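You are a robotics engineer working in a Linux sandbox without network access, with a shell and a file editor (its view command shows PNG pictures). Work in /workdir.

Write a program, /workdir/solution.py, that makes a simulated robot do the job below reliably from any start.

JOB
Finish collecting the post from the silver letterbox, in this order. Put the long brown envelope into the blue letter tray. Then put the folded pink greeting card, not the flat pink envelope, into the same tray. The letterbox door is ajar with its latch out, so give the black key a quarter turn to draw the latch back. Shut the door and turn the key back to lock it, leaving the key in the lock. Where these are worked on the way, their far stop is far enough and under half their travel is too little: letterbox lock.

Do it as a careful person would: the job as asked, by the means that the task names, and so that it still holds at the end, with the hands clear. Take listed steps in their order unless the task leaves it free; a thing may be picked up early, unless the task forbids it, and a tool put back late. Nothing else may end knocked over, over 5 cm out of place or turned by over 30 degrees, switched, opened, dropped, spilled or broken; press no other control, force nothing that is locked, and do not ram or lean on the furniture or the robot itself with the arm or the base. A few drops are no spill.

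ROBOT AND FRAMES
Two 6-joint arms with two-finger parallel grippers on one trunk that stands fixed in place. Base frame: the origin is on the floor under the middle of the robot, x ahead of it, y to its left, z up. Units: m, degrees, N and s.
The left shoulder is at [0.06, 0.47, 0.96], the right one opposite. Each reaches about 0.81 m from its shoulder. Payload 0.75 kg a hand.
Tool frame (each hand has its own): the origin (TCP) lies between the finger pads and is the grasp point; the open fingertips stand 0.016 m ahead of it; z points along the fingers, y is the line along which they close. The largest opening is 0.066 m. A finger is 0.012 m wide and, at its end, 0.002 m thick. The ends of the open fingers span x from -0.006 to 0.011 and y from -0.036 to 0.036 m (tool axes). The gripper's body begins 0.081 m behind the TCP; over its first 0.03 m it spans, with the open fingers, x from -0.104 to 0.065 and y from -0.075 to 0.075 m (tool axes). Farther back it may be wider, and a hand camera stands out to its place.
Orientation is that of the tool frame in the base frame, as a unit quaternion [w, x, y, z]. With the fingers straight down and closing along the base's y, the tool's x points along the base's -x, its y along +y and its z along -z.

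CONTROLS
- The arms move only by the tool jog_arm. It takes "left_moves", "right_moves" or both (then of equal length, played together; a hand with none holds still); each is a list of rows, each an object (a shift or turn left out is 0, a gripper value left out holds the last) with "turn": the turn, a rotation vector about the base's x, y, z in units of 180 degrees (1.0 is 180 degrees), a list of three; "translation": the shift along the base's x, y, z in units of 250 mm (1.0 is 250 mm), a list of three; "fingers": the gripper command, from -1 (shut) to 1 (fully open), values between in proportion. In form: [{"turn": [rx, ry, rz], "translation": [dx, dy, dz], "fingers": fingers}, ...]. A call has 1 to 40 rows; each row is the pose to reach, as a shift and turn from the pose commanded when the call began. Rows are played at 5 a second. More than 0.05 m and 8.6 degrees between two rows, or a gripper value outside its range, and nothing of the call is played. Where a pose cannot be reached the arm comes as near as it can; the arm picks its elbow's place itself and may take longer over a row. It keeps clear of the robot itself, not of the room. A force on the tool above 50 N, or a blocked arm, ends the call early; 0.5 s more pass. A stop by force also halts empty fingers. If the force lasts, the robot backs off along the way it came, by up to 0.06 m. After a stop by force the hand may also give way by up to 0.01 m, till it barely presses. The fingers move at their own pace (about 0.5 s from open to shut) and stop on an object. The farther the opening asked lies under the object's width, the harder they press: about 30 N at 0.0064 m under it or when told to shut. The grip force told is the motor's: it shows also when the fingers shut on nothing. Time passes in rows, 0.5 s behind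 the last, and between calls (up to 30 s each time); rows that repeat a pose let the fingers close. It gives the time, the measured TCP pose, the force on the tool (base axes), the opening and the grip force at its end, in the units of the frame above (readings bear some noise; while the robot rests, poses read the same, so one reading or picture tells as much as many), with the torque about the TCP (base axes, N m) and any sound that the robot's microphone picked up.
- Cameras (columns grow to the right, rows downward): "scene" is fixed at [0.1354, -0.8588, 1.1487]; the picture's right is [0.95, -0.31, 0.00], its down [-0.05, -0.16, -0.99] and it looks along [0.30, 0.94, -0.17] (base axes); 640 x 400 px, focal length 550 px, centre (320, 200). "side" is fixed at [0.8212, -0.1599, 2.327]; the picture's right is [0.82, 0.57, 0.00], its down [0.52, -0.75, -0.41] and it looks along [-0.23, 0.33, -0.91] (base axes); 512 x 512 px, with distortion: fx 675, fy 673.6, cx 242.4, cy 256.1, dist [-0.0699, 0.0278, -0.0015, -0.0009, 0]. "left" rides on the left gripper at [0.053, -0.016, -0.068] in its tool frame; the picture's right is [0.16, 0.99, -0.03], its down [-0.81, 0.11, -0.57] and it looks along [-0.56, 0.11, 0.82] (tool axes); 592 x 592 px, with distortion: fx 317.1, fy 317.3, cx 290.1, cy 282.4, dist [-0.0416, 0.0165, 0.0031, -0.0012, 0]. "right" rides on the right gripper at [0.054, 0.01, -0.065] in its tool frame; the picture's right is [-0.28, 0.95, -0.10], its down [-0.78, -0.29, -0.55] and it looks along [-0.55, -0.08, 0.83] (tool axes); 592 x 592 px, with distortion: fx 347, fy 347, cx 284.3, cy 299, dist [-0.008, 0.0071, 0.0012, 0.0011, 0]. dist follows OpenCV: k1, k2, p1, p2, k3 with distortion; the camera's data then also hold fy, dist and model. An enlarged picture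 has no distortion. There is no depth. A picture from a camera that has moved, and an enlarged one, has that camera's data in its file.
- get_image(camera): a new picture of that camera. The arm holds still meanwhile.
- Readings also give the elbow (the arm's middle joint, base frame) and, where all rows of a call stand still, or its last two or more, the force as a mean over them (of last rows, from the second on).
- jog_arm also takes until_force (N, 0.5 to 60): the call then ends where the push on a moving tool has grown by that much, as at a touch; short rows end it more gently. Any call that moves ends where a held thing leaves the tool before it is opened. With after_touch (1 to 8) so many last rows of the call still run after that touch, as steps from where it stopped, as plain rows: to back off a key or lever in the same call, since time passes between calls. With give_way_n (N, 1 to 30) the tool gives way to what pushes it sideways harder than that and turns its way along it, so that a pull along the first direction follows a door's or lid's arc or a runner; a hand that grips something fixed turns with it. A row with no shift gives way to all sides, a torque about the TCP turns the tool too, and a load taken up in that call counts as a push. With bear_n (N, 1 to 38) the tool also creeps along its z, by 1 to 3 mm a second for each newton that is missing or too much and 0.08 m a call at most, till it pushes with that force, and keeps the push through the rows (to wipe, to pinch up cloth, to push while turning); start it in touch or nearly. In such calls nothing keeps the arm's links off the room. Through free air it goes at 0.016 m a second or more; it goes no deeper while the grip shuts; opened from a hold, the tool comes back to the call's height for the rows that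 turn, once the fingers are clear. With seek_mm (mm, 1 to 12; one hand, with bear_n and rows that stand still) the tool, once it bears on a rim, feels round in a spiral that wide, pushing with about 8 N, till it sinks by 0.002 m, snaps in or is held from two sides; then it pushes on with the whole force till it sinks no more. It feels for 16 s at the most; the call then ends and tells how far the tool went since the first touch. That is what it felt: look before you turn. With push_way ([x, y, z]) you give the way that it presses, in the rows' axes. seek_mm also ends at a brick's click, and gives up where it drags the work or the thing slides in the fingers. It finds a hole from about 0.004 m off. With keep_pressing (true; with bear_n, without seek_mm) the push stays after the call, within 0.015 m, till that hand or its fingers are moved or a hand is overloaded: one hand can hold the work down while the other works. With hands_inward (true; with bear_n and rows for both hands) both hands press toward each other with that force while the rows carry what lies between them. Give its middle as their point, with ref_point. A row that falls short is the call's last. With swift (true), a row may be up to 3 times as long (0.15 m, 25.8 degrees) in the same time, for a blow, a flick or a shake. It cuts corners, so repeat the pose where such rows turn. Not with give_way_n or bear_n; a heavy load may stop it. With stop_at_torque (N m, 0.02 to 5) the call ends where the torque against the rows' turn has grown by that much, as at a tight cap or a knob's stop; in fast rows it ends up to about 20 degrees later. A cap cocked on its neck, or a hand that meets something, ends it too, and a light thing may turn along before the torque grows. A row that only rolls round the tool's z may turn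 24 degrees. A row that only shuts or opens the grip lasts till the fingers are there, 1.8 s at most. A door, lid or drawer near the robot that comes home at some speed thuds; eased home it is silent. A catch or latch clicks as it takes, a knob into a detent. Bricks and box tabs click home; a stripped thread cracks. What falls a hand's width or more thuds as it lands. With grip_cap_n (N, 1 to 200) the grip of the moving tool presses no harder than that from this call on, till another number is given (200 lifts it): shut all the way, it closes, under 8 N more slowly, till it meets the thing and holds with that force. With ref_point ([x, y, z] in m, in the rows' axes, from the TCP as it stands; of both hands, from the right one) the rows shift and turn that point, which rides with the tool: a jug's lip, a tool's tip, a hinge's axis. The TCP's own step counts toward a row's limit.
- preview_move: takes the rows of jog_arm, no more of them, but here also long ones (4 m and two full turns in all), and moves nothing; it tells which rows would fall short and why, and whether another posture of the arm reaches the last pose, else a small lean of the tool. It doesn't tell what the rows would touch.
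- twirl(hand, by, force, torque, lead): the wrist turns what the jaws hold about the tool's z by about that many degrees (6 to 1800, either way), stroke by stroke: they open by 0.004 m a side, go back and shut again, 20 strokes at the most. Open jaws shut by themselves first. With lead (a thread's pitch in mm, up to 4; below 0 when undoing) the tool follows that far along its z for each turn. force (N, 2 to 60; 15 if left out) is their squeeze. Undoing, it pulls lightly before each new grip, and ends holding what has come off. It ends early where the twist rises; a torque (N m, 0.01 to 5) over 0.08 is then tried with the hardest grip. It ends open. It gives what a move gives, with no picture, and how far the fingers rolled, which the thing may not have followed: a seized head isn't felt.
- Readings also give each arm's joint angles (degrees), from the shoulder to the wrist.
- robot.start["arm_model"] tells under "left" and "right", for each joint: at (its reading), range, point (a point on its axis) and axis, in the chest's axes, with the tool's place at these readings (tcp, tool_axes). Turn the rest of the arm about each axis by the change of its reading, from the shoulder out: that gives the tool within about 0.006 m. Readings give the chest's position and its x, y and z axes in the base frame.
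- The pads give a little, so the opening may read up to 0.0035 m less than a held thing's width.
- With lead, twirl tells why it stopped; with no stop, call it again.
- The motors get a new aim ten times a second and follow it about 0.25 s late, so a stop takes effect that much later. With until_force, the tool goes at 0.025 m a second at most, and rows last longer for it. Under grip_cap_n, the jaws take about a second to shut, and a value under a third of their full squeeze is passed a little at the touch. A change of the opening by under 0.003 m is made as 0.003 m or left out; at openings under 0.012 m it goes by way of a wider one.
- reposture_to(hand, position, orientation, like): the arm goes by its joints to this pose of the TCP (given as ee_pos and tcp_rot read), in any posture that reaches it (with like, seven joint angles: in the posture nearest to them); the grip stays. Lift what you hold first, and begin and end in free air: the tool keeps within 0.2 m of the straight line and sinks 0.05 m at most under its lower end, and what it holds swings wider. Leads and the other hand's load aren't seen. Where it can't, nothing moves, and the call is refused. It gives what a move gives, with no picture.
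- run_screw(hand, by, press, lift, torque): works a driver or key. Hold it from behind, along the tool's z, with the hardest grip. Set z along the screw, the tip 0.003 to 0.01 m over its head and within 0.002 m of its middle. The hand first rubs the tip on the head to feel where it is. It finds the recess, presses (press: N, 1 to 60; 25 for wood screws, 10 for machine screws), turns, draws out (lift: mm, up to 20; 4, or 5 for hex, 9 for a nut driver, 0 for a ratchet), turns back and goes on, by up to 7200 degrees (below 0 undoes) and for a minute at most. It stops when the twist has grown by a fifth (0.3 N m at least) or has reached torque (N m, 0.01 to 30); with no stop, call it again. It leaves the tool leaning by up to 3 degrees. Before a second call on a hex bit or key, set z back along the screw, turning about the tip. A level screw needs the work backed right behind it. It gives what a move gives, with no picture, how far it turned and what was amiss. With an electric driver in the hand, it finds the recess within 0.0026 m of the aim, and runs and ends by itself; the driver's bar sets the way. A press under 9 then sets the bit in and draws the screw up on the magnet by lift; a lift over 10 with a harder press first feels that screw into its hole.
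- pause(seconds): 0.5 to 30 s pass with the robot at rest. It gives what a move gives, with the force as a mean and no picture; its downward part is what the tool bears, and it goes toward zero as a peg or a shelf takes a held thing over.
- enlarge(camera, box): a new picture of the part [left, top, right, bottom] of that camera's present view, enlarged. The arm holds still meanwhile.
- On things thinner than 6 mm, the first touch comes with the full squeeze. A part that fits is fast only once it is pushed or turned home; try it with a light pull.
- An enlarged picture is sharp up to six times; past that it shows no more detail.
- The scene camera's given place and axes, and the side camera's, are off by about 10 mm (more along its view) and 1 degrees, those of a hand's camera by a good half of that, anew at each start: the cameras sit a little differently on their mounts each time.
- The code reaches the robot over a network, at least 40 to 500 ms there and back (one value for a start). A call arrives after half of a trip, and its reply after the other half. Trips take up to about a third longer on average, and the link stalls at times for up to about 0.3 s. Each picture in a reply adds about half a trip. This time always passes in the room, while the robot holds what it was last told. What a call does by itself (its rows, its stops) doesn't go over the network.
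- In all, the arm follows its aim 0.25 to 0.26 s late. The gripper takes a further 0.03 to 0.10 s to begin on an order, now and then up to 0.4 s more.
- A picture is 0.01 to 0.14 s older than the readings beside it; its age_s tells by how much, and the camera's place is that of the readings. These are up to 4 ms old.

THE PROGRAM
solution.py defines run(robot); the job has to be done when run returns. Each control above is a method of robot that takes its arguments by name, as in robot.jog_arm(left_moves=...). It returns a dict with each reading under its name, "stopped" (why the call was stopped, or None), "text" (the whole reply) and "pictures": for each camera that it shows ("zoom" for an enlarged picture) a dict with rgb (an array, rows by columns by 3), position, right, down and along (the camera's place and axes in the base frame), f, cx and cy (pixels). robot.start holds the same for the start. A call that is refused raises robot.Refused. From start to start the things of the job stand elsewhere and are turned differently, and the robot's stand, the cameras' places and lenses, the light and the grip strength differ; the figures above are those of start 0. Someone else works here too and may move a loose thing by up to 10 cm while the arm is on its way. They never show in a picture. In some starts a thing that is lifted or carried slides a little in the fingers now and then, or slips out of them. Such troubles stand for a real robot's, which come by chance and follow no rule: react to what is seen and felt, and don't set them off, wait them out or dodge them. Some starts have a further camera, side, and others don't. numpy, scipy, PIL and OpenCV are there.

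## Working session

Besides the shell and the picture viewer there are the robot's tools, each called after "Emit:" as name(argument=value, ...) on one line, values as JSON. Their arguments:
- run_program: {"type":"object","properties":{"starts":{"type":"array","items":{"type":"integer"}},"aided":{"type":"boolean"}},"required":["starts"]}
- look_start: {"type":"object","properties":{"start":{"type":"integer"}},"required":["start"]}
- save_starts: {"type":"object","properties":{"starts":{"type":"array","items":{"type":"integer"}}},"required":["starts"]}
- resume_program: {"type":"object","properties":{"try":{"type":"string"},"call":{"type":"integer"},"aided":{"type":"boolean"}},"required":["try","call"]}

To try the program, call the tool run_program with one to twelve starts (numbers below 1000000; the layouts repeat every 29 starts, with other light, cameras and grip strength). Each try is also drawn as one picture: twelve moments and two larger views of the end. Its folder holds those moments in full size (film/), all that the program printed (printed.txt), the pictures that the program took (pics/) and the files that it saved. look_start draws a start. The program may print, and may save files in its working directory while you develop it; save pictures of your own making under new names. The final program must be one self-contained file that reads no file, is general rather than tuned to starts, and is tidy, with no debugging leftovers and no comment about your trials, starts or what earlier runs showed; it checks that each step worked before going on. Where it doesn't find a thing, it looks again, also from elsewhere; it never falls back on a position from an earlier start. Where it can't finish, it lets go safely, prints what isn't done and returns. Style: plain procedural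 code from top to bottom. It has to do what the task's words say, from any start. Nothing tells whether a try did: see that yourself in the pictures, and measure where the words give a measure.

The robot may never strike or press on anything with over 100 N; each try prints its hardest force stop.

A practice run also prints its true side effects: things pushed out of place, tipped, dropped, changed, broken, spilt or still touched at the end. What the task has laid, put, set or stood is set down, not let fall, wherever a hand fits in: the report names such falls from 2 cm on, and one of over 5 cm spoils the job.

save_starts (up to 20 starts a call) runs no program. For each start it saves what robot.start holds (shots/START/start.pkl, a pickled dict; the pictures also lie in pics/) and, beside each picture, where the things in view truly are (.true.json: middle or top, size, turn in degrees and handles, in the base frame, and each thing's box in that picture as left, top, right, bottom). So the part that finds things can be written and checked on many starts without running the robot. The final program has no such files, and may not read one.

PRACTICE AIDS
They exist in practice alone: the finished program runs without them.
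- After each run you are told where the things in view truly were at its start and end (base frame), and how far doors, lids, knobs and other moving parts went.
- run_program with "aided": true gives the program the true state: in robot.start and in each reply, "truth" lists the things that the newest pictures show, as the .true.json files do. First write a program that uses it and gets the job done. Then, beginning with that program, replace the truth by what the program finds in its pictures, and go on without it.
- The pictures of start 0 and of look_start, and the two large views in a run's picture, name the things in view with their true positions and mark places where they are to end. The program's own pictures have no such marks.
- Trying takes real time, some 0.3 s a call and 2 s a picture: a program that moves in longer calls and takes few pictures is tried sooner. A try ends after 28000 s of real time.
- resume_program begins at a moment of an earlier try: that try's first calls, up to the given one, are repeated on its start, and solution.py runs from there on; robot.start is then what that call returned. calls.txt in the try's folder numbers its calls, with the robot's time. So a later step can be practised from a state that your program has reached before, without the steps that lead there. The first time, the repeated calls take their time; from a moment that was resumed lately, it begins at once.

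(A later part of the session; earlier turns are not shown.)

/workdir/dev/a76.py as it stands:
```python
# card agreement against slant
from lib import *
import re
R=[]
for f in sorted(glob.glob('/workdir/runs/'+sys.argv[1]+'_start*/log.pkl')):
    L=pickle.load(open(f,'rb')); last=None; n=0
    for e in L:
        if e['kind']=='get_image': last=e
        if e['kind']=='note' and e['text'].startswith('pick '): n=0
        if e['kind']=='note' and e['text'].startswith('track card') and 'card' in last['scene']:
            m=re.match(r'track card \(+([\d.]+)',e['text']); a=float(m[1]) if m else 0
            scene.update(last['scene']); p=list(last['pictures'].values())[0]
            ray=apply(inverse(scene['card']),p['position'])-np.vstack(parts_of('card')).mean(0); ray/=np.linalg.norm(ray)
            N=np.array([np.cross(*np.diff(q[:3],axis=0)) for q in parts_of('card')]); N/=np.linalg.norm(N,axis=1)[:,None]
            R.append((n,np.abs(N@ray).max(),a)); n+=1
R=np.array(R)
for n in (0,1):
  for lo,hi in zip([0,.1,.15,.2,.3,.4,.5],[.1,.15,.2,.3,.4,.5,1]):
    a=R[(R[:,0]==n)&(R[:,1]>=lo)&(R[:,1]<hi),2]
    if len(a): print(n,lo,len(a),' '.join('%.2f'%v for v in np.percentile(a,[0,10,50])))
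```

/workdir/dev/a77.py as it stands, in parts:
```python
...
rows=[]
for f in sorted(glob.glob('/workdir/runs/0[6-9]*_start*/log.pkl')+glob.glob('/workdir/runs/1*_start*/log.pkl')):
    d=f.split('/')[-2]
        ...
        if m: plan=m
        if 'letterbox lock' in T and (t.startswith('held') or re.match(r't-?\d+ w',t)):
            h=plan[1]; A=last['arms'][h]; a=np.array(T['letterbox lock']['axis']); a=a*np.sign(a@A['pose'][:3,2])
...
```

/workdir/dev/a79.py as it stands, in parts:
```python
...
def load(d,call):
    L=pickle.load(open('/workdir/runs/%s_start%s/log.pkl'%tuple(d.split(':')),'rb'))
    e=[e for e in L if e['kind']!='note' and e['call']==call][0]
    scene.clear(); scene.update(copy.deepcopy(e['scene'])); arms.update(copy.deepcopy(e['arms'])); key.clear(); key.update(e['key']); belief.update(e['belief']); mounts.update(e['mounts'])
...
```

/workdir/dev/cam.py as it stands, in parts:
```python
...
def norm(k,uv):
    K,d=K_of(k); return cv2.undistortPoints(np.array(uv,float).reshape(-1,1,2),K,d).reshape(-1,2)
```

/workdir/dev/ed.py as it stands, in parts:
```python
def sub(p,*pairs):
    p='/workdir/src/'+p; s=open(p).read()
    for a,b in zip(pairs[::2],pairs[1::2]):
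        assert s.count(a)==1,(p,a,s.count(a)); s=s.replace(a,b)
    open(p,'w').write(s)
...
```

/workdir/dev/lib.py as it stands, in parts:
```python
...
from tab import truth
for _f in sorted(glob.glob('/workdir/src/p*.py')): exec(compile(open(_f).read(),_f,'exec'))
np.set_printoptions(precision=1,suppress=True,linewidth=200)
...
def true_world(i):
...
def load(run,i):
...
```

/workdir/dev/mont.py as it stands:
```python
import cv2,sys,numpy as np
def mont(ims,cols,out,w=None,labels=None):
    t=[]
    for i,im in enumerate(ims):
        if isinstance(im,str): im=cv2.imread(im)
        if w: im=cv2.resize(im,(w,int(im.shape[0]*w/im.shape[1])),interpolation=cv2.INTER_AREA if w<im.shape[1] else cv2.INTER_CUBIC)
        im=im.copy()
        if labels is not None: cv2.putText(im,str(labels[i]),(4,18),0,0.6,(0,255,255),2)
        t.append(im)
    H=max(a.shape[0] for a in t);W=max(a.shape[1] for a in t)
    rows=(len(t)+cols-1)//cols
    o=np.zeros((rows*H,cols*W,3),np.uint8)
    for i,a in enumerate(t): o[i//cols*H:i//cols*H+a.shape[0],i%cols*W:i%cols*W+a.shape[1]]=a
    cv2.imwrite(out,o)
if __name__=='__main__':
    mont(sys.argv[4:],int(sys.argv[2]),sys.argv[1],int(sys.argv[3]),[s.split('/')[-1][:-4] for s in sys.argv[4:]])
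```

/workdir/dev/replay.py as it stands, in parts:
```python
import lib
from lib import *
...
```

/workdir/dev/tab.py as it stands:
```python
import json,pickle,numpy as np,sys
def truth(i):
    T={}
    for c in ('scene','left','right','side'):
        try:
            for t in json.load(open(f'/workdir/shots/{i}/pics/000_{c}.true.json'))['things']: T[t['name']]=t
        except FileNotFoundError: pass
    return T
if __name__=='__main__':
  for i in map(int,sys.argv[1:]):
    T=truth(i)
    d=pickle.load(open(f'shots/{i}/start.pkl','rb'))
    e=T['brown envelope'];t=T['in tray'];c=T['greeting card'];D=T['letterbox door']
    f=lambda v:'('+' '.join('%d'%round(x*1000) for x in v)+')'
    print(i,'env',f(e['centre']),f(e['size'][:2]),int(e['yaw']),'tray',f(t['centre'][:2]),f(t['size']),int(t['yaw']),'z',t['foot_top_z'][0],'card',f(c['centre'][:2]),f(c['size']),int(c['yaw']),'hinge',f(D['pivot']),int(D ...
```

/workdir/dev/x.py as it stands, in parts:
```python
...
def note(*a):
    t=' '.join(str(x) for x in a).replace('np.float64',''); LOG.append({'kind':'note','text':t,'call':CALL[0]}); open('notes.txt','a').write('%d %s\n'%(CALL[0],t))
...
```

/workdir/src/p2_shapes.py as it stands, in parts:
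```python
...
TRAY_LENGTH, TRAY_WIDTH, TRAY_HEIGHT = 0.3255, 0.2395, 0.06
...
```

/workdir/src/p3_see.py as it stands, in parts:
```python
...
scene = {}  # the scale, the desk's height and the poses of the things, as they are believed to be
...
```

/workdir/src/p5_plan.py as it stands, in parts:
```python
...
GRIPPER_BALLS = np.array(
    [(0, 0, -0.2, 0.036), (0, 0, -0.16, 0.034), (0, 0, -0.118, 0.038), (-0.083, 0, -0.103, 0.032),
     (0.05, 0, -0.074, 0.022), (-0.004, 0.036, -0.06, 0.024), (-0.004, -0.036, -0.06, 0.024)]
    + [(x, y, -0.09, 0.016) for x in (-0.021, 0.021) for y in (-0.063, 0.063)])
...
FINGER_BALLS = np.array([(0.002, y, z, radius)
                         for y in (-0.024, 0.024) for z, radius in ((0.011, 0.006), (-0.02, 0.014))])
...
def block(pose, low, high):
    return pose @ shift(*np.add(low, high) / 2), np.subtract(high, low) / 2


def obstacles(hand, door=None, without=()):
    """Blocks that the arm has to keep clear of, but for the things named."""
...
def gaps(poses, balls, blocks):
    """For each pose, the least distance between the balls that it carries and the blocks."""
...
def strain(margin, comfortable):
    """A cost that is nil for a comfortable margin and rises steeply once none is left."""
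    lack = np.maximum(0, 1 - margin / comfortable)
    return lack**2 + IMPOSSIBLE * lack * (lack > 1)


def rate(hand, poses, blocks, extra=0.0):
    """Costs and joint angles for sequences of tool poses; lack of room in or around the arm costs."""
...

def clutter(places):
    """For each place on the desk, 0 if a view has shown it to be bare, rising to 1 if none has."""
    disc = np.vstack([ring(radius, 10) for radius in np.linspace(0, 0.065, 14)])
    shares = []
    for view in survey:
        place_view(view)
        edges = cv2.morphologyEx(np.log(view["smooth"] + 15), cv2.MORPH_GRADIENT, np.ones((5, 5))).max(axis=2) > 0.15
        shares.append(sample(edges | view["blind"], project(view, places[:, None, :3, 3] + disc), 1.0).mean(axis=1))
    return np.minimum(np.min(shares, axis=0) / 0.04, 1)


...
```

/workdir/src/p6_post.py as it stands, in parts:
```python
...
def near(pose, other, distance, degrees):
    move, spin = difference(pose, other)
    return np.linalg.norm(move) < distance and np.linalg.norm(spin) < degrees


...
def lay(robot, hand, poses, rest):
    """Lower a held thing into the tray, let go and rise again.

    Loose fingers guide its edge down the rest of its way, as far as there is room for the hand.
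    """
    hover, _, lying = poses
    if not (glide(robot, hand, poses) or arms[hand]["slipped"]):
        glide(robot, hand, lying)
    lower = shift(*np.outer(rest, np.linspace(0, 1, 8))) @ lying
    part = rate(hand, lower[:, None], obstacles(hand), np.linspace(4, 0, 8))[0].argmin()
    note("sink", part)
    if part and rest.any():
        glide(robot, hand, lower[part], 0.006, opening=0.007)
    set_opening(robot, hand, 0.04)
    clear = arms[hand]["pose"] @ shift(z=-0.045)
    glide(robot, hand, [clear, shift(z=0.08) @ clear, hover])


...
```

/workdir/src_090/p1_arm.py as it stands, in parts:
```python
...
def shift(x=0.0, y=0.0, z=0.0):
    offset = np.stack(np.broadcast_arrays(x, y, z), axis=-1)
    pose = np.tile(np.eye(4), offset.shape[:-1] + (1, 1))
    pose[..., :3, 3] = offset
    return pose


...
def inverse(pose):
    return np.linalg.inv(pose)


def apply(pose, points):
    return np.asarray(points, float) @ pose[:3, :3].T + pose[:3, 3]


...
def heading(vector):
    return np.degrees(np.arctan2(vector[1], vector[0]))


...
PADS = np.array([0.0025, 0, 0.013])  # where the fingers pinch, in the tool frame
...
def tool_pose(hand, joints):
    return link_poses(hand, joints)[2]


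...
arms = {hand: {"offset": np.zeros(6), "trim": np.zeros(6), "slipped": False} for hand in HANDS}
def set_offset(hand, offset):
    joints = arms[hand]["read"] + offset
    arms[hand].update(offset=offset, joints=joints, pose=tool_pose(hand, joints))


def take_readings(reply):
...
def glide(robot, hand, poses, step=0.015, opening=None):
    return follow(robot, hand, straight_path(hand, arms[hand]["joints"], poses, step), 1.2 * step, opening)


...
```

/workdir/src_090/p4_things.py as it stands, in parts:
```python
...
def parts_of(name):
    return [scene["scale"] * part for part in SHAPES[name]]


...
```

Emit:
run_program(starts=[6155,6126,5050,6153,6163,6073,6184,6146,6147,6156], aided=true)

```text
start 6155: the program ran to its end; ended at 304 s after 157 calls; force stops 0; side effects: none; picture: runs/099_start6155/film.png
truly, at the start (base frame, m): brown envelope middle [0.617, 0.094, 0.929], turned -85.0 degrees; in tray middle [0.424, 0.383, 0.69], turned -68.0 degrees; greeting card middle [0.399, -0.038, 0.728], turned -110.0 degrees; letterbox lock middle [0.521, 0.008, 0.792], turned to 0.0 degrees (shut 0.0, open 90.0); letterbox door middle [0.536, 0.068, 0.787], turned to 25.0 degrees (shut 0.0, open 112.0); black key middle [0.51, 0.019, 0.791], turned -20.0 degrees; letterbox middle [0.611, 0.068, 0.795], turned -85.0 degrees
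truly, at the end (base frame, m): brown envelope middle [0.468, 0.397, 0.664], turned 20.0 degrees; in tray middle [0.424, 0.383, 0.69], turned -68.0 degrees; greeting card middle [0.471, 0.378, 0.691], turned 93.0 degrees; letterbox lock middle [0.604, 0.028, 0.792], turned to 0.0 degrees (shut 0.0, open 90.0); letterbox door middle [0.582, 0.086, 0.787], turned to 0.2 degrees (shut 0.0, open 112.0)
truly, parts that move: letterbox lock turns from 0 (shut) to 90 (open) degrees: 0 at the start, 0 to 90 on the way, 0 at the end; letterbox door turns from 0 (shut) to 112 (open) degrees: 25 at the start, -0 to 25 on the way, 0.2 at the end; cabinet door turns from 0 (shut) to 115 (open) degrees: 0 at the start, 0 to 0 on the way, 0 at the end

start 6126: the program ran to its end; ended at 438 s after 184 calls; force stops 0; side effects: none; picture: runs/099_start6126/film.png
truly, at the start (base frame, m): brown envelope middle [0.617, 0.094, 0.929], turned -85.0 degrees; in tray middle [0.424, 0.383, 0.69], turned -68.0 degrees; greeting card middle [0.399, -0.038, 0.728], turned -110.0 degrees; letterbox lock middle [0.521, 0.008, 0.792], turned to 0.0 degrees (shut 0.0, open 90.0); letterbox door middle [0.536, 0.068, 0.787], turned to 25.0 degrees (shut 0.0, open 112.0); black key middle [0.51, 0.019, 0.791], turned -20.0 degrees; letterbox middle [0.611, 0.068, 0.795], turned -85.0 degrees; kitchen roll middle [0.725, 0.227, 0.766], turned -5.0 degrees
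truly, at the end (base frame, m): brown envelope middle [0.425, 0.392, 0.664], turned 26.0 degrees; in tray middle [0.424, 0.383, 0.69], turned -68.0 degrees; greeting card middle [0.459, 0.38, 0.691], turned 96.0 degrees; letterbox lock middle [0.598, 0.039, 0.792], turned to 0.1 degrees (shut 0.0, open 90.0); letterbox door middle [0.57, 0.094, 0.787], turned to 0.0 degrees (shut 0.0, open 112.0)
truly, parts that move: letterbox lock turns from 0 (shut) to 90 (open) degrees: 0 at the start, 0 to 90 on the way, 0.1 at the end; letterbox door turns from 0 (shut) to 112 (open) degrees: 25 at the start, -0 to 25 on the way, 0 at the end

start 5050: the program ran to its end; ended at 348 s after 141 calls; force stops 0; side effects: none; picture: runs/099_start5050/film.png
truly, at the start (base frame, m): brown envelope middle [0.651, 0.073, 0.984], turned -88.0 degrees; in tray middle [0.555, 0.415, 0.731], turned 137.0 degrees; greeting card middle [0.47, -0.213, 0.772], turned 74.0 degrees; letterbox lock middle [0.544, -0.013, 0.838], turned to 0.0 degrees (shut 0.0, open 90.0); letterbox door middle [0.563, 0.05, 0.833], turned to 25.0 degrees (shut 0.0, open 112.0); black key middle [0.533, 0.001, 0.838], turned -23.0 degrees; letterbox middle [0.642, 0.044, 0.842], turned -88.0 degrees
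truly, at the end (base frame, m): brown envelope middle [0.592, 0.416, 0.704], turned 52.0 degrees; in tray middle [0.555, 0.415, 0.731], turned 137.0 degrees; greeting card middle [0.604, 0.415, 0.731], turned -124.0 degrees; letterbox lock middle [0.614, -0.021, 0.838], turned to 0.0 degrees (shut 0.0, open 90.0); letterbox door middle [0.601, 0.043, 0.833], turned to 0.2 degrees (shut 0.0, open 112.0)
truly, parts that move: letterbox lock turns from 0 (shut) to 90 (open) degrees: 0 at the start, 0 to 90 on the way, 0 at the end; letterbox door turns from 0 (shut) to 112 (open) degrees: 25 at the start, -0 to 25 on the way, 0.2 at the end

start 6153: the program ran to its end; ended at 435 s after 195 calls; force stops 0; side effects: none; picture: runs/099_start6153/film.png
truly, at the start (base frame, m): brown envelope middle [0.66, 0.052, 0.965], turned -87.0 degrees; in tray middle [0.394, 0.347, 0.715], turned -154.0 degrees; greeting card middle [0.489, -0.204, 0.755], turned 130.0 degrees; letterbox lock middle [0.556, -0.035, 0.821], turned to 0.0 degrees (shut 0.0, open 90.0); letterbox door middle [0.574, 0.027, 0.816], turned to 25.0 degrees (shut 0.0, open 112.0); black key middle [0.545, -0.022, 0.821], turned -22.0 degrees
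truly, at the end (base frame, m): brown envelope middle [0.397, 0.353, 0.688], turned -79.0 degrees; in tray middle [0.394, 0.347, 0.715], turned -154.0 degrees; greeting card middle [0.38, 0.333, 0.716], turned 6.0 degrees; letterbox lock middle [0.65, -0.035, 0.821], turned to 0.1 degrees (shut 0.0, open 90.0); letterbox door middle [0.628, 0.025, 0.816], turned to 0.2 degrees (shut 0.0, open 112.0)
truly, parts that move: letterbox lock turns from 0 (shut) to 90 (open) degrees: 0 at the start, 0 to 90 on the way, 0.1 at the end; letterbox door turns from 0 (shut) to 112 (open) degrees: 25 at the start, -0 to 25 on the way, 0.2 at the end; letter scale tare button slides from 0 (shut) to 2 (open) mm: -0 at the start, -0 to -0 on the way, -0 at the end

start 6163: the program ran to its end; ended at 400 s after 169 calls; force stops 0; side effects: none; picture: runs/099_start6163/film.png
truly, at the start (base frame, m): brown envelope middle [0.622, -0.025, 0.935], turned -94.0 degrees; in tray middle [0.609, 0.284, 0.692], turned 17.0 degrees; greeting card middle [0.394, -0.35, 0.731], turned -87.0 degrees; letterbox lock middle [0.512, -0.096, 0.795], turned to 0.0 degrees (shut 0.0, open 90.0); letterbox door middle [0.536, -0.038, 0.79], turned to 25.0 degrees (shut 0.0, open 112.0); black key middle [0.502, -0.082, 0.795], turned -29.0 degrees; letterbox middle [0.611, -0.051, 0.798], turned -94.0 degrees
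truly, at the end (base frame, m): brown envelope middle [0.616, 0.258, 0.666], turned -73.0 degrees; in tray middle [0.609, 0.284, 0.692], turned 17.0 degrees; greeting card middle [0.63, 0.251, 0.692], turned -148.0 degrees; letterbox lock middle [0.579, -0.119, 0.795], turned to 0.1 degrees (shut 0.0, open 90.0); letterbox door middle [0.57, -0.057, 0.79], turned to 0.0 degrees (shut 0.0, open 112.0)
truly, parts that move: letterbox lock turns from 0 (shut) to 90 (open) degrees: 0 at the start, 0 to 90 on the way, 0.1 at the end; letterbox door turns from 0 (shut) to 112 (open) degrees: 25 at the start, -0 to 25 on the way, 0 at the end; letter scale tare button slides from 0 (shut) to 2 (open) mm: -0 at the start, -0 to -0 on the way, -0 at the end

start 6073: the program ran to its end; ended at 371 s after 153 calls; force stops 0; side effects: none; picture: runs/099_start6073/film.png
truly, at the start (base frame, m): brown envelope middle [0.62, 0.008, 0.933], turned -96.0 degrees; in tray middle [0.55, 0.315, 0.693], turned -94.0 degrees; greeting card middle [0.499, -0.248, 0.732], turned 95.0 degrees; letterbox lock middle [0.509, -0.059, 0.795], turned to 0.0 degrees (shut 0.0, open 90.0); letterbox door middle [0.535, -0.003, 0.79], turned to 25.0 degrees (shut 0.0, open 112.0); black key middle [0.5, -0.045, 0.795], turned -31.0 degrees
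truly, at the end (base frame, m): brown envelope middle [0.595, 0.314, 0.667], turned -4.0 degrees; in tray middle [0.55, 0.315, 0.693], turned -94.0 degrees; greeting card middle [0.563, 0.306, 0.694], turned 83.0 degrees; letterbox lock middle [0.581, -0.064, 0.795], turned to 0.1 degrees (shut 0.0, open 90.0); letterbox door middle [0.571, -0.003, 0.79], turned to 0.2 degrees (shut 0.0, open 112.0)
truly, parts that move: letterbox lock turns from 0 (shut) to 90 (open) degrees: 0 at the start, 0 to 90 on the way, 0.1 at the end; letterbox door turns from 0 (shut) to 112 (open) degrees: 25 at the start, -0 to 25 on the way, 0.2 at the end; letter scale tare button slides from 0 (shut) to 2 (open) mm: -0 at the start, -0 to -0 on the way, -0 at the end

start 6184: the program ran to its end; ended at 304 s after 142 calls; force stops 0; side effects: none; picture: runs/099_start6184/film.png
truly, at the start (base frame, m): brown envelope middle [0.617, 0.094, 0.929], turned -85.0 degrees; in tray middle [0.424, 0.383, 0.69], turned -68.0 degrees; greeting card middle [0.399, -0.038, 0.728], turned -110.0 degrees; letterbox lock middle [0.521, 0.008, 0.792], turned to 0.0 degrees (shut 0.0, open 90.0); letterbox door middle [0.536, 0.068, 0.787], turned to 25.0 degrees (shut 0.0, open 112.0); black key middle [0.51, 0.019, 0.791], turned -20.0 degrees; letterbox middle [0.611, 0.068, 0.795], turned -85.0 degrees
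truly, at the end (base frame, m): brown envelope middle [0.433, 0.388, 0.664], turned 25.0 degrees; in tray middle [0.424, 0.383, 0.69], turned -68.0 degrees; greeting card middle [0.471, 0.375, 0.691], turned 94.0 degrees; letterbox lock middle [0.587, 0.0, 0.792], turned to 0.1 degrees (shut 0.0, open 90.0); letterbox door middle [0.57, 0.06, 0.787], turned to 0.1 degrees (shut 0.0, open 112.0)
truly, parts that move: letterbox lock turns from 0 (shut) to 90 (open) degrees: 0 at the start, 0 to 90 on the way, 0.1 at the end; letterbox door turns from 0 (shut) to 112 (open) degrees: 25 at the start, -0 to 25 on the way, 0.1 at the end

start 6146: the program ran to its end; ended at 357 s after 140 calls; force stops 0; side effects: none; picture: runs/099_start6146/film.png
truly, at the start (base frame, m): brown envelope middle [0.448, 0.499, 0.957], turned -46.0 degrees; in tray middle [0.153, 0.638, 0.71], turned 79.0 degrees; greeting card middle [0.493, 0.233, 0.75], turned 78.0 degrees; letterbox lock middle [0.426, 0.368, 0.815], turned to 0.0 degrees (shut 0.0, open 90.0); letterbox door middle [0.4, 0.425, 0.81], turned to 25.0 degrees (shut 0.0, open 112.0); black key middle [0.41, 0.37, 0.815], turned 19.0 degrees; letterbox middle [0.46, 0.473, 0.818], turned -46.0 degrees; kitchen roll middle [0.478, 0.655, 0.781], turned -168.0 degrees
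truly, at the end (base frame, m): brown envelope middle [0.155, 0.687, 0.684], turned -9.0 degrees; in tray middle [0.153, 0.638, 0.71], turned 79.0 degrees; greeting card middle [0.143, 0.625, 0.711], turned 102.0 degrees; letterbox lock middle [0.485, 0.405, 0.815], turned to 0.1 degrees (shut 0.0, open 90.0); letterbox door middle [0.435, 0.444, 0.81], turned to 0.0 degrees (shut 0.0, open 112.0); letterbox middle [0.464, 0.475, 0.818], turned -44.0 degrees
truly, parts that move: letterbox lock turns from 0 (shut) to 90 (open) degrees: 0 at the start, 0 to 90 on the way, 0.1 at the end; letterbox door turns from 0 (shut) to 112 (open) degrees: 25 at the start, -0 to 25 on the way, 0 at the end

start 6147: the program ran to its end; ended at 405 s after 178 calls; force stops 0; side effects: none; picture: runs/099_start6147/film.png
truly, at the start (base frame, m): brown envelope middle [0.621, -0.247, 1.051], turned -135.0 degrees; in tray middle [0.657, 0.212, 0.779], turned -4.0 degrees; greeting card middle [0.336, -0.13, 0.823], turned -110.0 degrees; letterbox lock middle [0.474, -0.228, 0.894], turned to 0.0 degrees (shut 0.0, open 90.0); letterbox door middle [0.537, -0.197, 0.889], turned to 25.0 degrees (shut 0.0, open 112.0); black key middle [0.476, -0.209, 0.894], turned -70.0 degrees; letterbox middle [0.59, -0.263, 0.898], turned -135.0 degrees
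truly, at the end (base frame, m): brown envelope middle [0.652, 0.192, 0.749], turned -95.0 degrees; in tray middle [0.657, 0.212, 0.779], turned -4.0 degrees; greeting card middle [0.646, 0.172, 0.78], turned -1.0 degrees; letterbox door middle [0.559, -0.232, 0.889], turned to 0.0 degrees (shut 0.0, open 112.0); black key middle [0.511, -0.272, 0.894], turned -42.0 degrees
truly, parts that move: letterbox lock turns from 0 (shut) to 90 (open) degrees: 0 at the start, 0 to 90 on the way, 0 at the end; letterbox door turns from 0 (shut) to 112 (open) degrees: 25 at the start, -0 to 25 on the way, 0 at the end

start 6156: the program ran to its end; ended at 406 s after 158 calls; force stops 0; side effects: none; picture: runs/099_start6156/film.png
truly, at the start (base frame, m): brown envelope middle [0.627, 0.026, 0.953], turned -89.0 degrees; in tray middle [0.432, 0.325, 0.71], turned 92.0 degrees; greeting card middle [0.384, -0.348, 0.749], turned -126.0 degrees; letterbox lock middle [0.523, -0.055, 0.813], turned to 0.0 degrees (shut 0.0, open 90.0); letterbox door middle [0.542, 0.005, 0.808], turned to 25.0 degrees (shut 0.0, open 112.0); black key middle [0.512, -0.042, 0.813], turned -24.0 degrees
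truly, at the end (base frame, m): brown envelope middle [0.469, 0.309, 0.684], turned -3.0 degrees; in tray middle [0.432, 0.325, 0.71], turned 92.0 degrees; greeting card middle [0.491, 0.321, 0.71], turned -82.0 degrees; letterbox lock middle [0.594, -0.062, 0.813], turned to 0.1 degrees (shut 0.0, open 90.0); letterbox door middle [0.583, 0.0, 0.808], turned to 0.2 degrees (shut 0.0, open 112.0)
truly, parts that move: letterbox lock turns from 0 (shut) to 90 (open) degrees: 0 at the start, 0 to 90 on the way, 0.1 at the end; letterbox door turns from 0 (shut) to 112 (open) degrees: 25 at the start, -0 to 25 on the way, 0.2 at the end; letter scale tare button slides from 0 (shut) to 2 (open) mm: -0 at the start, -0 to -0 on the way, -0 at the end
```

```bash
cd /workdir; cp final_090.py solution.py; python3 dev/g.py 099 | cut -c1-260; cd dev; sed -i "s/d\[:3\]<'069'/d[:3]<sys.argv[1]/" a77.py; python3 a77.py 099 | grep -v '^(' | cut -c1-190; sed -i "s#runs/0\[6-9\]\*_start#runs/'+sys.argv[1]+'_start#" a76.py; python3 a76.py 099 | grep '^0'
```

```text
5050/4  16El 39Cl 81K 101P 108A 121K | box 4mm +4 -7,0 t3
6073/12  16El 39Cr 64Cl 99K 116P 133K | box 17mm +9 -4,-1 t2
6126/7  16El 39Cl 73K 90P 107K 127K 129STOP(slip) 129A 145K 148STOP(slip) 148A 166K | box 42mm +16 -2,-1 t2
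6146/27  19El 35chi36 43chi45 50Cl 82P 97K 119K | box 3mm +3 -4,0 t2
6147/28  16Er 41Er 64El 89Cl 133K 157K | box 4mm +4 -3,0 t2
6153/5  16El 38Cr 65Cl 99K 116P 130K 152K 177K | box 21mm +11 -2,0 t2
6155/7  16El 39Cl 72K 94K 115K 141K | box 33mm +10 -3,-1 t2
6156/8  16El 39Cr 65Cl 100K 117P 138K | box 8mm +3 -7,0 t3
6163/15  16El 39Cr 65Cl 110K 133K 153K | box 4mm +7 -2,0 t2
6184/7  16El 45Cl 79K 101K 112A 125K | box 1mm +4 -2,-1 t2
099 6073 r ((6,0),(0,4)) t90 x-4 w4.2 Y0 | t38 x-4 w4.6 Y7 | t18 x-2 w4.8 Y7 | t-2 x-1 w5.0 Y10 | t-22 x0 w5.1 Y11 | t-32 x1 w6.1 Y10
099 6126 l ((-20,-20),(3,-3)) t90 x2 w4.0 Y0 | t-5 x-9 w10.7 Y8
099 6126 r ((12,12),(6,6)) t6 x-6 w4.7 Y0 | t-45 x-0 w9.7 Y0
099 6153 r ((6,0),(0,4)) t93 x-6 w4.3 Y0 | t41 x-5 w5.0 Y6 | t21 x-3 w5.6 Y6 | t1 x-1 w8.4 Y7
099 6155 l ((-20,-20),(0,0)) t78 x-1 w4.2 Y0 | t26 x-8 w4.9 Y4 | t9 x-3 w4.9 Y3
099 6155 r ((20,20),(0,0)) t-6 x0 w4.2 Y0 | t-31 x1 w5.6 Y2
099 6184 l ((-20,-20),(0,-4)) t90 x3 w4.0 Y0 | t38 x-9 w4.9 Y1 | t18 x-5 w4.9 Y1 | t8 x-2 w4.9 Y1
099 6184 r ((12,12),(10,10)) t33 x-10 w4.8 Y0 | t-19 x-9 w5.9 Y1 | t-32 x-9 w6.1 Y-1
0 0.3 11 0.67 0.93 0.98
0 0.4 2 0.99 0.99 0.99
0 0.5 1 0.96 0.96 0.96
```

```bash
cd /workdir/dev; cat > a80.py <<'E'
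# where does the box move?
from lib import *
import re
for d in sys.argv[1:]:
    L=pickle.load(open('/workdir/runs/%s_start%s/log.pkl'%tuple(d.split(':')),'rb')); T={}; print(d); p0=None; plan=None; last=np.zeros(3); out=''
    for e in L:
        if e['kind']=='note':
            t=e['text']; m=re.match(r'stroke (\w+) (\(.*\)) (-?\d+) (\S+)',t)
            if m: plan=m
            if t.startswith('held'): out+='\n %s%s r%s c%s held%s '%(plan[1][0],plan[2].replace(' ',''),plan[3],plan[4],t.split()[1])
            if t.startswith('push'): out+='\n '+t+' '
            if re.match(r't-?\d+ w',t): out+='<%d %s>'%(e['call'],t)
            if t.startswith('KEY'): out+='<%d K%s>'%(e['call'],t.split()[1])
            continue
        T.update(e['truth'])
        if not plan: continue
        D=T['letterbox door']; yaw=heading(np.array(D['pivot'])-D['handles'][0])+D['now']
        p=np.r_[np.array(D['pivot'][:2])*1000,yaw]
        if p0 is None: p0=p
        if np.abs(p-p0-last).max()>2.5: last=p-p0; out+='[%d: %.0f %.0f %.0f°]'%(e['call'],*last)
    print(out)
E
python3 a80.py 099:6155 099:6126 099:6153
```

```text
099:6155
<69 K3>
 l((0,0),(0,0)) r145 c0.6 held0.0042 <74 t55 w4.9 L31.1 D16.2><75 t75 w4.9 L51.1 D16.1><76 t95 w4.6 L71.2 D15.5><77 t115 w4.9 L90.0 D15.3>[78: -1 3 0°]<78 t121 w5.6 L90.0 D15.3><84 K90><91 K90>
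 l((-20,-20),(0,0)) r9 c6.1 held0.0042 [95: -4 4 2°]<96 t26 w4.9 L50.1 D0.0>[97: -4 7 4°]<97 t9 w4.9 L32.7 D0.2><103 K33><112 K33>
 r((6,6),(10,10)) r-16 c32.9 held0.0049 [117: -10 7 9°]<117 t-16 w5.9 L7.3 D0.2 T1><127 K9><135 K6>
 r((20,20),(0,0)) r-36 c3.5 held0.0042 [142: -6 12 10°]<143 t-31 w5.6 L-0.0 D-0.0>[144: -5 16 10°][145: -2 20 10°]<153 K3>
099:6126
<69 K0>
 l((-6,-6),(0,0)) r145 c0.6 held0.004 <75 t52 w8.3 L10.9 D14.6><76 t135 w9.2 L90.0 D15.5><82 K87>
 push left 0.7 21 <103 K90>
 l((-20,-20),(3,-3)) r-5 c10.9 held0.004 [109: -13 -6 8°]<109 t-5 w10.7 L45.1 D0.0>[110: -17 -8 9°]<115 K45><124 K51>
 r((6,6),(6,6)) r-50 c12.4 held0.0045 [129: -24 5 15°]<135 K27><142 K33>
 r((6,6),(6,6)) r-50 c12.4 held0.0045 [147: -25 8 18°]<147 t-45 w11.2 L18.4 D-0.0>[148: -26 19 17°]<154 K15><161 K18>
 r((12,12),(6,6)) r-50 c14.4 held0.0047 <168 t-45 w9.7 L-0.0 D0.2>[169: -23 24 16°]<178 K0>
099:6153
<95 K0>
 l((0,0),(0,0)) r145 c0.9 held0.0043 <101 t52 w5.0 L24.3 D14.3 T1><102 t72 w4.7 L44.5 D14.1 T1><103 t92 w5.0 L65.0 D15.2>[104: 4 2 -2°]<104 t112 w5.0 L84.8 D15.3><105 t121 w5.6 L90.0 D15.3><111 K90>
 push right 0.7 21 <127 K93>
 r((6,0),(0,4)) r-36 c2.8 held0.0043 [131: 2 2 2°][132: -6 0 6°]<132 t41 w5.0 L68.2 D0.0><133 t21 w5.6 L50.2 D0.1><134 t1 w8.4 L45.9 D0.6><140 K51><148 K51>
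 r((0,0),(0,0)) r-36 c0.8 held0.0043 [153: -3 1 8°]<154 t-1 w5.0 L27.0 D0.0><155 t-21 w7.4 L19.6 D-0.0>[158: 0 1 8°]<165 K24><173 K24>
 r((0,0),(0,0)) r-36 c0.8 held0.0043 <179 t-28 w5.0 L-0.0 D0.1><180 t-31 w5.6 L-0.0 D0.2>[182: 2 1 11°]<190 K3>
```

Emit:
save_starts(starts=[6146])

```text
shots/6146: start.pkl, pics/000_scene.true.json, pics/000_right.true.json, pics/000_left.true.json, pics/000_side.true.json
```

```bash
cd /workdir; cp -r src src_099; sed "s#/workdir/src/#/workdir/src_090/#" dev/lib.py > dev/lib90.py; sed 's/^import lib$/import lib90 as lib/; s/^from lib import/from lib90 import/' dev/replay.py > dev/replay90.py; cd dev; timeout 300 python3 replay90.py 090 6146 50 2>&1 | cut -c1-150 | tail -24; cd ..; python3 - <<'E'
import cv2,glob,numpy as np
def sheet(fs,out,cols=5,sz=300):
    T=[]
    for f in fs:
        im=cv2.resize(cv2.imread(f),(sz,sz)); cv2.putText(im,f.split('/')[-1][:-4],(4,18),0,0.6,(0,0,255),2); T.append(im)
    while len(T)%cols: T.append(0*T[0])
    cv2.imwrite(out,np.vstack([np.hstack(T[i:i+cols]) for i in range(0,len(T),cols)]))
F=[f for f in sorted(glob.glob('runs/090_start6146/pics/*_left.png'))]
sheet(F[6:16],'tmp/a.png')
E
```

```text
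survey 0.995 0.684
pick envelope left 16 3.6
  tray err [ 8.  7.  4.  0.  0. -0.] scale 0.995/0.989 [-0.4 -0.5 -0.2  2.7 -0.9 -0.1]
027_left.png [ 63.   1. 113. -54.  96.  32.]
track envelope (np.float64(0.83), np.float64(0.83), array([ 0.4,  3.4, -0.2, -1. , -1. ,  0. ]))
chi3
  tray err [7. 4. 2. 0. 0. 0.] scale 0.998/0.989 [-0.6 -0.6  0.   2.8 -0.9 -0.6]
030_left.png [ 64.   1. 116. -55.  92.  33.]
track envelope (np.float64(0.96), np.float64(0.96), array([-1.2, -1. ,  0.3, -0.8, -0.7, -0.1]))
chi2
~0/-0
~0/45
~0/0
  tray err [6. 5. 1. 0. 0. 0.] scale 0.998/0.989 [-0.7 -0.7  0.1  2.9 -1.  -0.7]
038_left.png [ 59.   8. 125. -80.  99.  45.]
shows 6265
lay 3.3
  tray err [6. 5. 1. 0. 0. 0.] scale 0.998/0.989 [-0.7 -0.7  0.1  2.9 -1.  -0.7]
044_left.png [125.  -3. 112. -23.  94.  49.]
track tray (np.float64(0.91), np.float64(0.75), array([ 4.1,  0.2, -4.6, -0.3, -1.6, -1.2]))
chi2
sink 7
  tray err [7. 3. 3. 0. 0. 0.] scale 0.997/0.989 [-0.7 -0.7  0.1  2.8 -1.  -0.7]
053_left.png [ 66. -26.  95. -14. 119.   2.]
```

View /workdir/tmp/a.png

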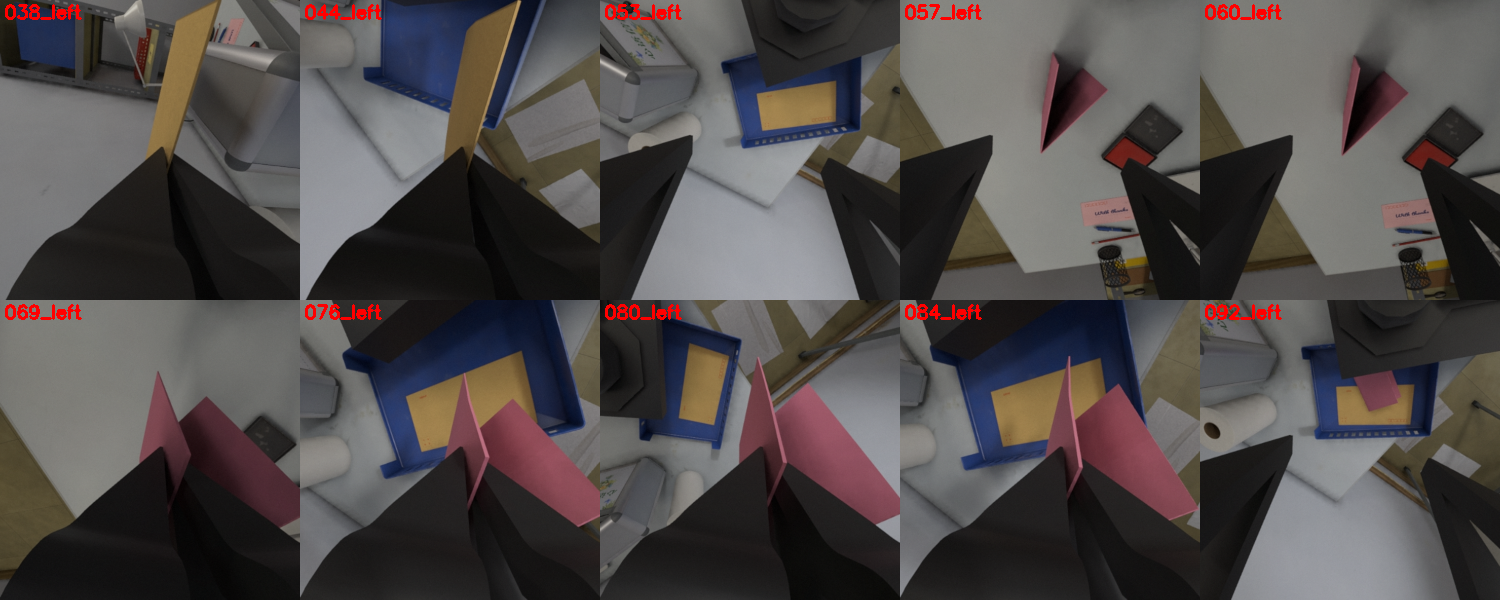

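```bash
cd /workdir/dev; timeout 400 python3 replay90.py 090 6146 90 2>&1 | sed 's/np.float64//g' | grep -v '^~' | cut -c1-130 | tail -30
```

```text
057_left.png [-28.  26.  76.  -3.  80.  43.]
track card ((0.85), (0.85), array([ 1.8,  1.8, -0.5,  1. , -0.4, -0.3]))
chi3
  tray err [7. 4. 3. 0. 0. 0.] scale 0.998/0.989 [-0.8 -0.8  0.1  2.8 -1.  -0.8]
060_left.png [-28.  26.  76.  -3.  81.  43.]
track card ((0.86), (0.86), array([ 0.8,  1.9, -1.2,  0.9, -0.4, -0.2]))
chi2
  tray err [7. 4. 3. 0. 0. 0.] scale 0.998/0.989 [-0.8 -0.8  0.1  2.9 -1.1 -0.9]
069_left.png [-28.  27.  81.  -3.  74.  44.]
shows 11389
lay 1.9
  tray err [7. 4. 3. 0. 0. 0.] scale 0.998/0.989 [-0.8 -0.8  0.1  2.9 -1.1 -0.9]
076_left.png [ 93.  13. 104. -11.  94.  45.]
track tray ((0.85), (0.68), array([-29.2,  11.3,   0.5,   0.3,  -0.3,   4.5]))
chi131
look tray ((0.68), array([-29.2,  11.3,   0.5,   0.3,  -0.3,   4.5]))
  tray err [7. 4. 3. 0. 0. 0.] scale 0.998/0.989 [-0.8 -0.8  0.1  2.9 -1.1 -0.9]
080_left.png [ 85. -18.  76.   4. 114.  91.]
track tray ((0.98), (0.87), array([-31.2,   7.7,  -0.7,  -0.1,  -0.1,   4.4]))
chi100
look tray ((0.89), array([-31.2,   7.7,  -0.5,  -0.1,  -0. ,   4.5]))
chi1
lay 1.6
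  tray err [-24.  12.   3.   0.   0.   5.] scale 0.997/0.989 [-0.8 -0.8  0.1  2.9 -1.1 -0.9]
084_left.png [100.  14. 102. -10.  95.  47.]
track tray ((0.86), (0.68), array([ 1.1,  3.6, -0.8, -0.3, -1.2, -0.7]))
chi3
sink 7
  tray err [-24.  14.   4.   0.   0.   4.] scale 0.997/0.989 [-0.9 -0.8  0.2  2.8 -1.2 -0.9]
092_left.png [ 79. -27.  95. -12. 119.   7.]
```

```bash
cd /workdir/dev; timeout 400 python3 replay90.py 090 6146 55 2>&1 | sed 's/np.float64//g' | grep -v '^~' | cut -c1-130 | tail -8; sed -n '28,66p' ../runs/090_start6146/calls.txt | awk '{printf "%s:%s:%s ",$1,$2,substr($4,1,3)}'
```

```text
053_left.png [ 66. -26.  95. -14. 119.   2.]
track tray ((0.74), (0.65), array([-28.2,  12.5,  -1.9,  -0. ,  -0.3,   4.7]))
chi81
look tray ((0.66), array([-28.3,  12.6,  -2. ,  -0. ,  -0.3,   4.7]))
in tray 0.33 1.0
pick card left 64 2.1
  tray err [7. 3. 3. 0. 0. 0.] scale 0.997/0.989 [-0.7 -0.7  0.1  2.8 -1.  -0.7]
057_left.png [-28.  26.  76.  -3.  80.  43.]
28:44.9:jog 29:46.8:jog 30:48.2:pau 31:48.5:get 32:57.8:jog 33:62.3:jog 34:63.7:pau 35:64.0:get 36:69.7:jog 37:72.8:jog 38:74.3:jog 39:79.4:jog 40:82.4:jog 41:83.7:pau 42:84.1:get 43:95.6:jog 44:97.0:pau 45:97.3:get 46:98.7:jog 47:100.1:pau 48:100.5:get 49:102.8:jog 50:104.5:jog 51:105.9:jog 52:107.4:jog 53:109.7:jog 54:111.1:pau 55:111.4:get 56:121.0:jog 57:129.9:jog 58:131.1:jog 59:132.5:pau 60:132.9:get 61:140.0:jog 62:141.3:pau 63:141.7:get 64:149.0:jog 65:150.4:pau 66:150.8:get 
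```

```bash
cd /workdir; cat > solution.py <<'E'
def run(robot):
    s=robot.start
    print({k[5:]:s[k] for k in s if k in ('left_ee_pos','left_tcp_rot','left_joint angles')})
    robot.get_image(camera='left'); robot.get_image(camera='side')
E
```

```text
(no output)
```

Emit:
resume_program(try="090_start6146", call=37)

```text
start 6146: the program ran to its end; ended at 74 s after 2 calls; force stops 0; side effects: in tray was pushed out of place; in tray is still touched; letter does not stay where it was left; in tray does not stay where it was left; picture: runs/101_start6146/film.png
truly, at the start (base frame, m): brown envelope middle [0.448, 0.499, 0.957], turned -46.0 degrees; in tray middle [0.153, 0.638, 0.71], turned 79.0 degrees; greeting card middle [0.493, 0.233, 0.75], turned 78.0 degrees; letterbox lock middle [0.426, 0.368, 0.815], turned to 0.0 degrees (shut 0.0, open 90.0); letterbox door middle [0.4, 0.425, 0.81], turned to 25.0 degrees (shut 0.0, open 112.0); black key middle [0.41, 0.37, 0.815], turned 19.0 degrees; letterbox middle [0.46, 0.473, 0.818], turned -46.0 degrees; kitchen roll middle [0.478, 0.655, 0.781], turned -168.0 degrees
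truly, at the end (base frame, m): brown envelope middle [0.144, 0.684, 0.706], turned -11.0 degrees; in tray middle [0.144, 0.639, 0.734], turned 80.0 degrees; greeting card middle [0.493, 0.233, 0.75], turned 78.0 degrees; letterbox lock middle [0.426, 0.368, 0.815], turned to 0.0 degrees (shut 0.0, open 90.0); letterbox door middle [0.4, 0.425, 0.81], turned to 25.0 degrees (shut 0.0, open 112.0)
truly, parts that move: letterbox lock turns from 0 (shut) to 90 (open) degrees: 0 at the start, 0 to 0 on the way, 0 at the end; letterbox door turns from 0 (shut) to 112 (open) degrees: 25 at the start, 25 to 25 on the way, 25 at the end
{'ee_pos': [0.0396, 0.7096, 0.7106], 'tcp_rot': [0.126, -0.638, 0.745, -0.145], 'joint angles': [-110.8, 30.5, 0.0, 137.0, 40.9, 30.2, -68.3]}
```

```bash
cd /workdir; cp final_090.py solution.py; python3 - <<'E'
import cv2,glob,numpy as np
F=sorted(glob.glob('runs/101_start6146/pics/*.png'))[-2:]+['runs/090_start6146/pics/000_side.png']
print(F)
cv2.imwrite('tmp/a.png',np.hstack([cv2.resize(cv2.imread(f),(480,480)) for f in F]))
E
```

```text
['runs/101_start6146/pics/050_left.png', 'runs/101_start6146/pics/051_side.png', 'runs/090_start6146/pics/000_side.png']
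```

View /workdir/tmp/a.png

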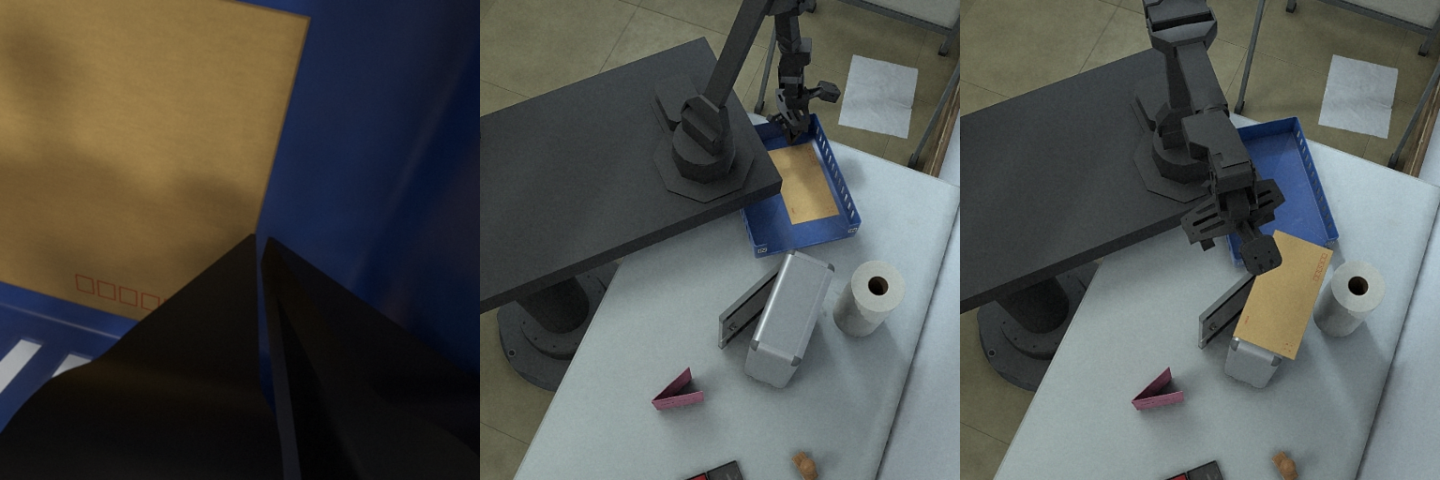

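```bash
cd /workdir/dev; grep -n -i -A9 'def tray_parts\|^TRAY' ../src/p2_shapes.py | sed -n '1,3p;11,26p'; cat > a81.py <<'E'
from lib import *
import re
def walls(): return [block(scene['tray'],p.min(0),p.max(0)) for p in parts_of('tray')[:-1]]
MID=np.array([(0,y,-0.04,0.018) for y in (-.032,.032)])
W,s,desk=true_world(6146); scene.update(W,scale=s,desk=desk)
P=tool_pose('left',np.array([110.8,30.5,137,-40.9,30.2,68.3])+[-0.7,-0.7,0.1,2.8,-1,-0.7])
print('6146',[round(1000*float(gaps(P,b,walls()))) for b in (FINGER_BALLS,MID,GRIPPER_BALLS)],(1000*apply(inverse(W['tray'])@P,PADS)).round(),s*TRAY_LENGTH/2)
R=[]
for f in sorted(glob.glob('/workdir/runs/08[4-9]*_start*/log.pkl')+glob.glob('/workdir/runs/09[29]_start*/log.pkl')):
    d=f.split('/')[-2]; i=int(d.split('start')[1]); L=pickle.load(open(f,'rb')); W,s,desk=true_world(i); scene.update(W,scale=s,desk=desk); o=[]
    for k,e in enumerate(L):
        if e['kind']=='note' and e['text'].startswith('pick'): h=e['text'].split()[-3]
        if e['kind']=='note' and e['text'].startswith('sink'):
            n=next(x for x in L[k:] if x['kind']!='note'); take_readings(n['reply']); set_offset(h,n['arms'][h]['offset']); P=arms[h]['pose']
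            o.append('s%s %d/%d/%d'%(e['text'][5],*[round(1000*float(gaps(P,b,walls()))) for b in (FINGER_BALLS,MID,GRIPPER_BALLS)]))
    if o: R.append('%d: %s'%(i%29,o[0]))
print(' | '.join(R))
E
python3 a81.py
```

```text
13:TRAY_LENGTH, TRAY_WIDTH, TRAY_HEIGHT = 0.3255, 0.2395, 0.06
14-CARD_HEIGHT, CARD_WIDTH, CARD_SPREAD = 0.1415, 0.1015, 15.5
15-
--
93:def tray_parts():
94-    """Floor and walls; the side towards +x is low between two corner stubs."""
95-    x, y = TRAY_LENGTH / 2, TRAY_WIDTH / 2
96-    rim = [(x, y - 0.025), (x, y), (-x, y), (-x, -y), (x, -y), (x, 0.025 - y)]
97-    walls = [wall(a, b, TRAY_HEIGHT) for a, b in zip(rim, rim[1:])]
98-    return walls + [box_corners((-x, -y, 0), (x, y, 0.007))]
99-
100-
101-def card_parts():
102-    """Two leaves standing on their lower edges; they open towards +x."""
6146 [-11, -7, 4] [-124.   46.   20.] 0.1610264750378215
7: s4 67/52/20 | 12: s4 65/49/20 | 16: s4 74/73/23 | 9: s4 68/51/17 | 16: s4 62/64/18 | 20: s3 39/31/18 | 2: s6 44/47/15 | 27: s3 11/4/14 | 27: s3 9/9/21 | 2: s7 63/66/37 | 10: s4 68/53/16 | 11: s3 -3/7/21 | 20: s2 43/38/28 | 12: s4 66/51/22 | 16: s4 61/64/18 | 27: s3 11/8/18 | 5: s7 64/57/36 | 7: s4 70/54/20 | 15: s2 37/30/31 | 4: s2 45/36/36 | 12: s4 64/49/24 | 7: s4 69/54/18 | 27: s3 10/7/18 | 28: s3 38/25/24 | 5: s7 65/58/35 | 7: s4 69/53/19 | 8: s2 41/30/24 | 15: s2 37/30/31 | 7: s4 69/53/19
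```

```bash
cd /workdir/dev && python3 - <<'E'
from ed import *
sub('p5_plan.py','''def clutter(places):''','''def lowest_release(hand, lying, rest):
    """The pose as far down the rest of the way as leaves room for the hand and the opening fingers."""
    poses = shift(*np.outer(rest, np.linspace(0, 1, 8))) @ lying
    walls = [block(scene["tray"], part.min(axis=0), part.max(axis=0)) for part in parts_of("tray")[:-1]]
    extra = np.linspace(4, 0, 8) + 12 * strain(gaps(poses, FINGER_BALLS, walls) + 0.015, 0.04)
    return poses[rate(hand, poses[:, None], obstacles(hand), extra)[0].argmin()]


def clutter(places):''')
sub('p6_post.py','''    lower = shift(*np.outer(rest, np.linspace(0, 1, 8))) @ lying
    part = rate(hand, lower[:, None], obstacles(hand), np.linspace(4, 0, 8))[0].argmin()
    note("sink", part)
    if part and rest.any():
        glide(robot, hand, lower[part], 0.006, opening=0.007)
''','''    lowest = lowest_release(hand, lying, rest)
    note("sink", round(7 * np.linalg.norm(lowest - lying) / (np.linalg.norm(rest) + 1e-9)))
    if not near(lowest, lying, 0.001, 1):
        glide(robot, hand, lowest, 0.006, opening=0.007)
''')
E
cd ..; sh dev/b.sh
```

```text
(no output)
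```

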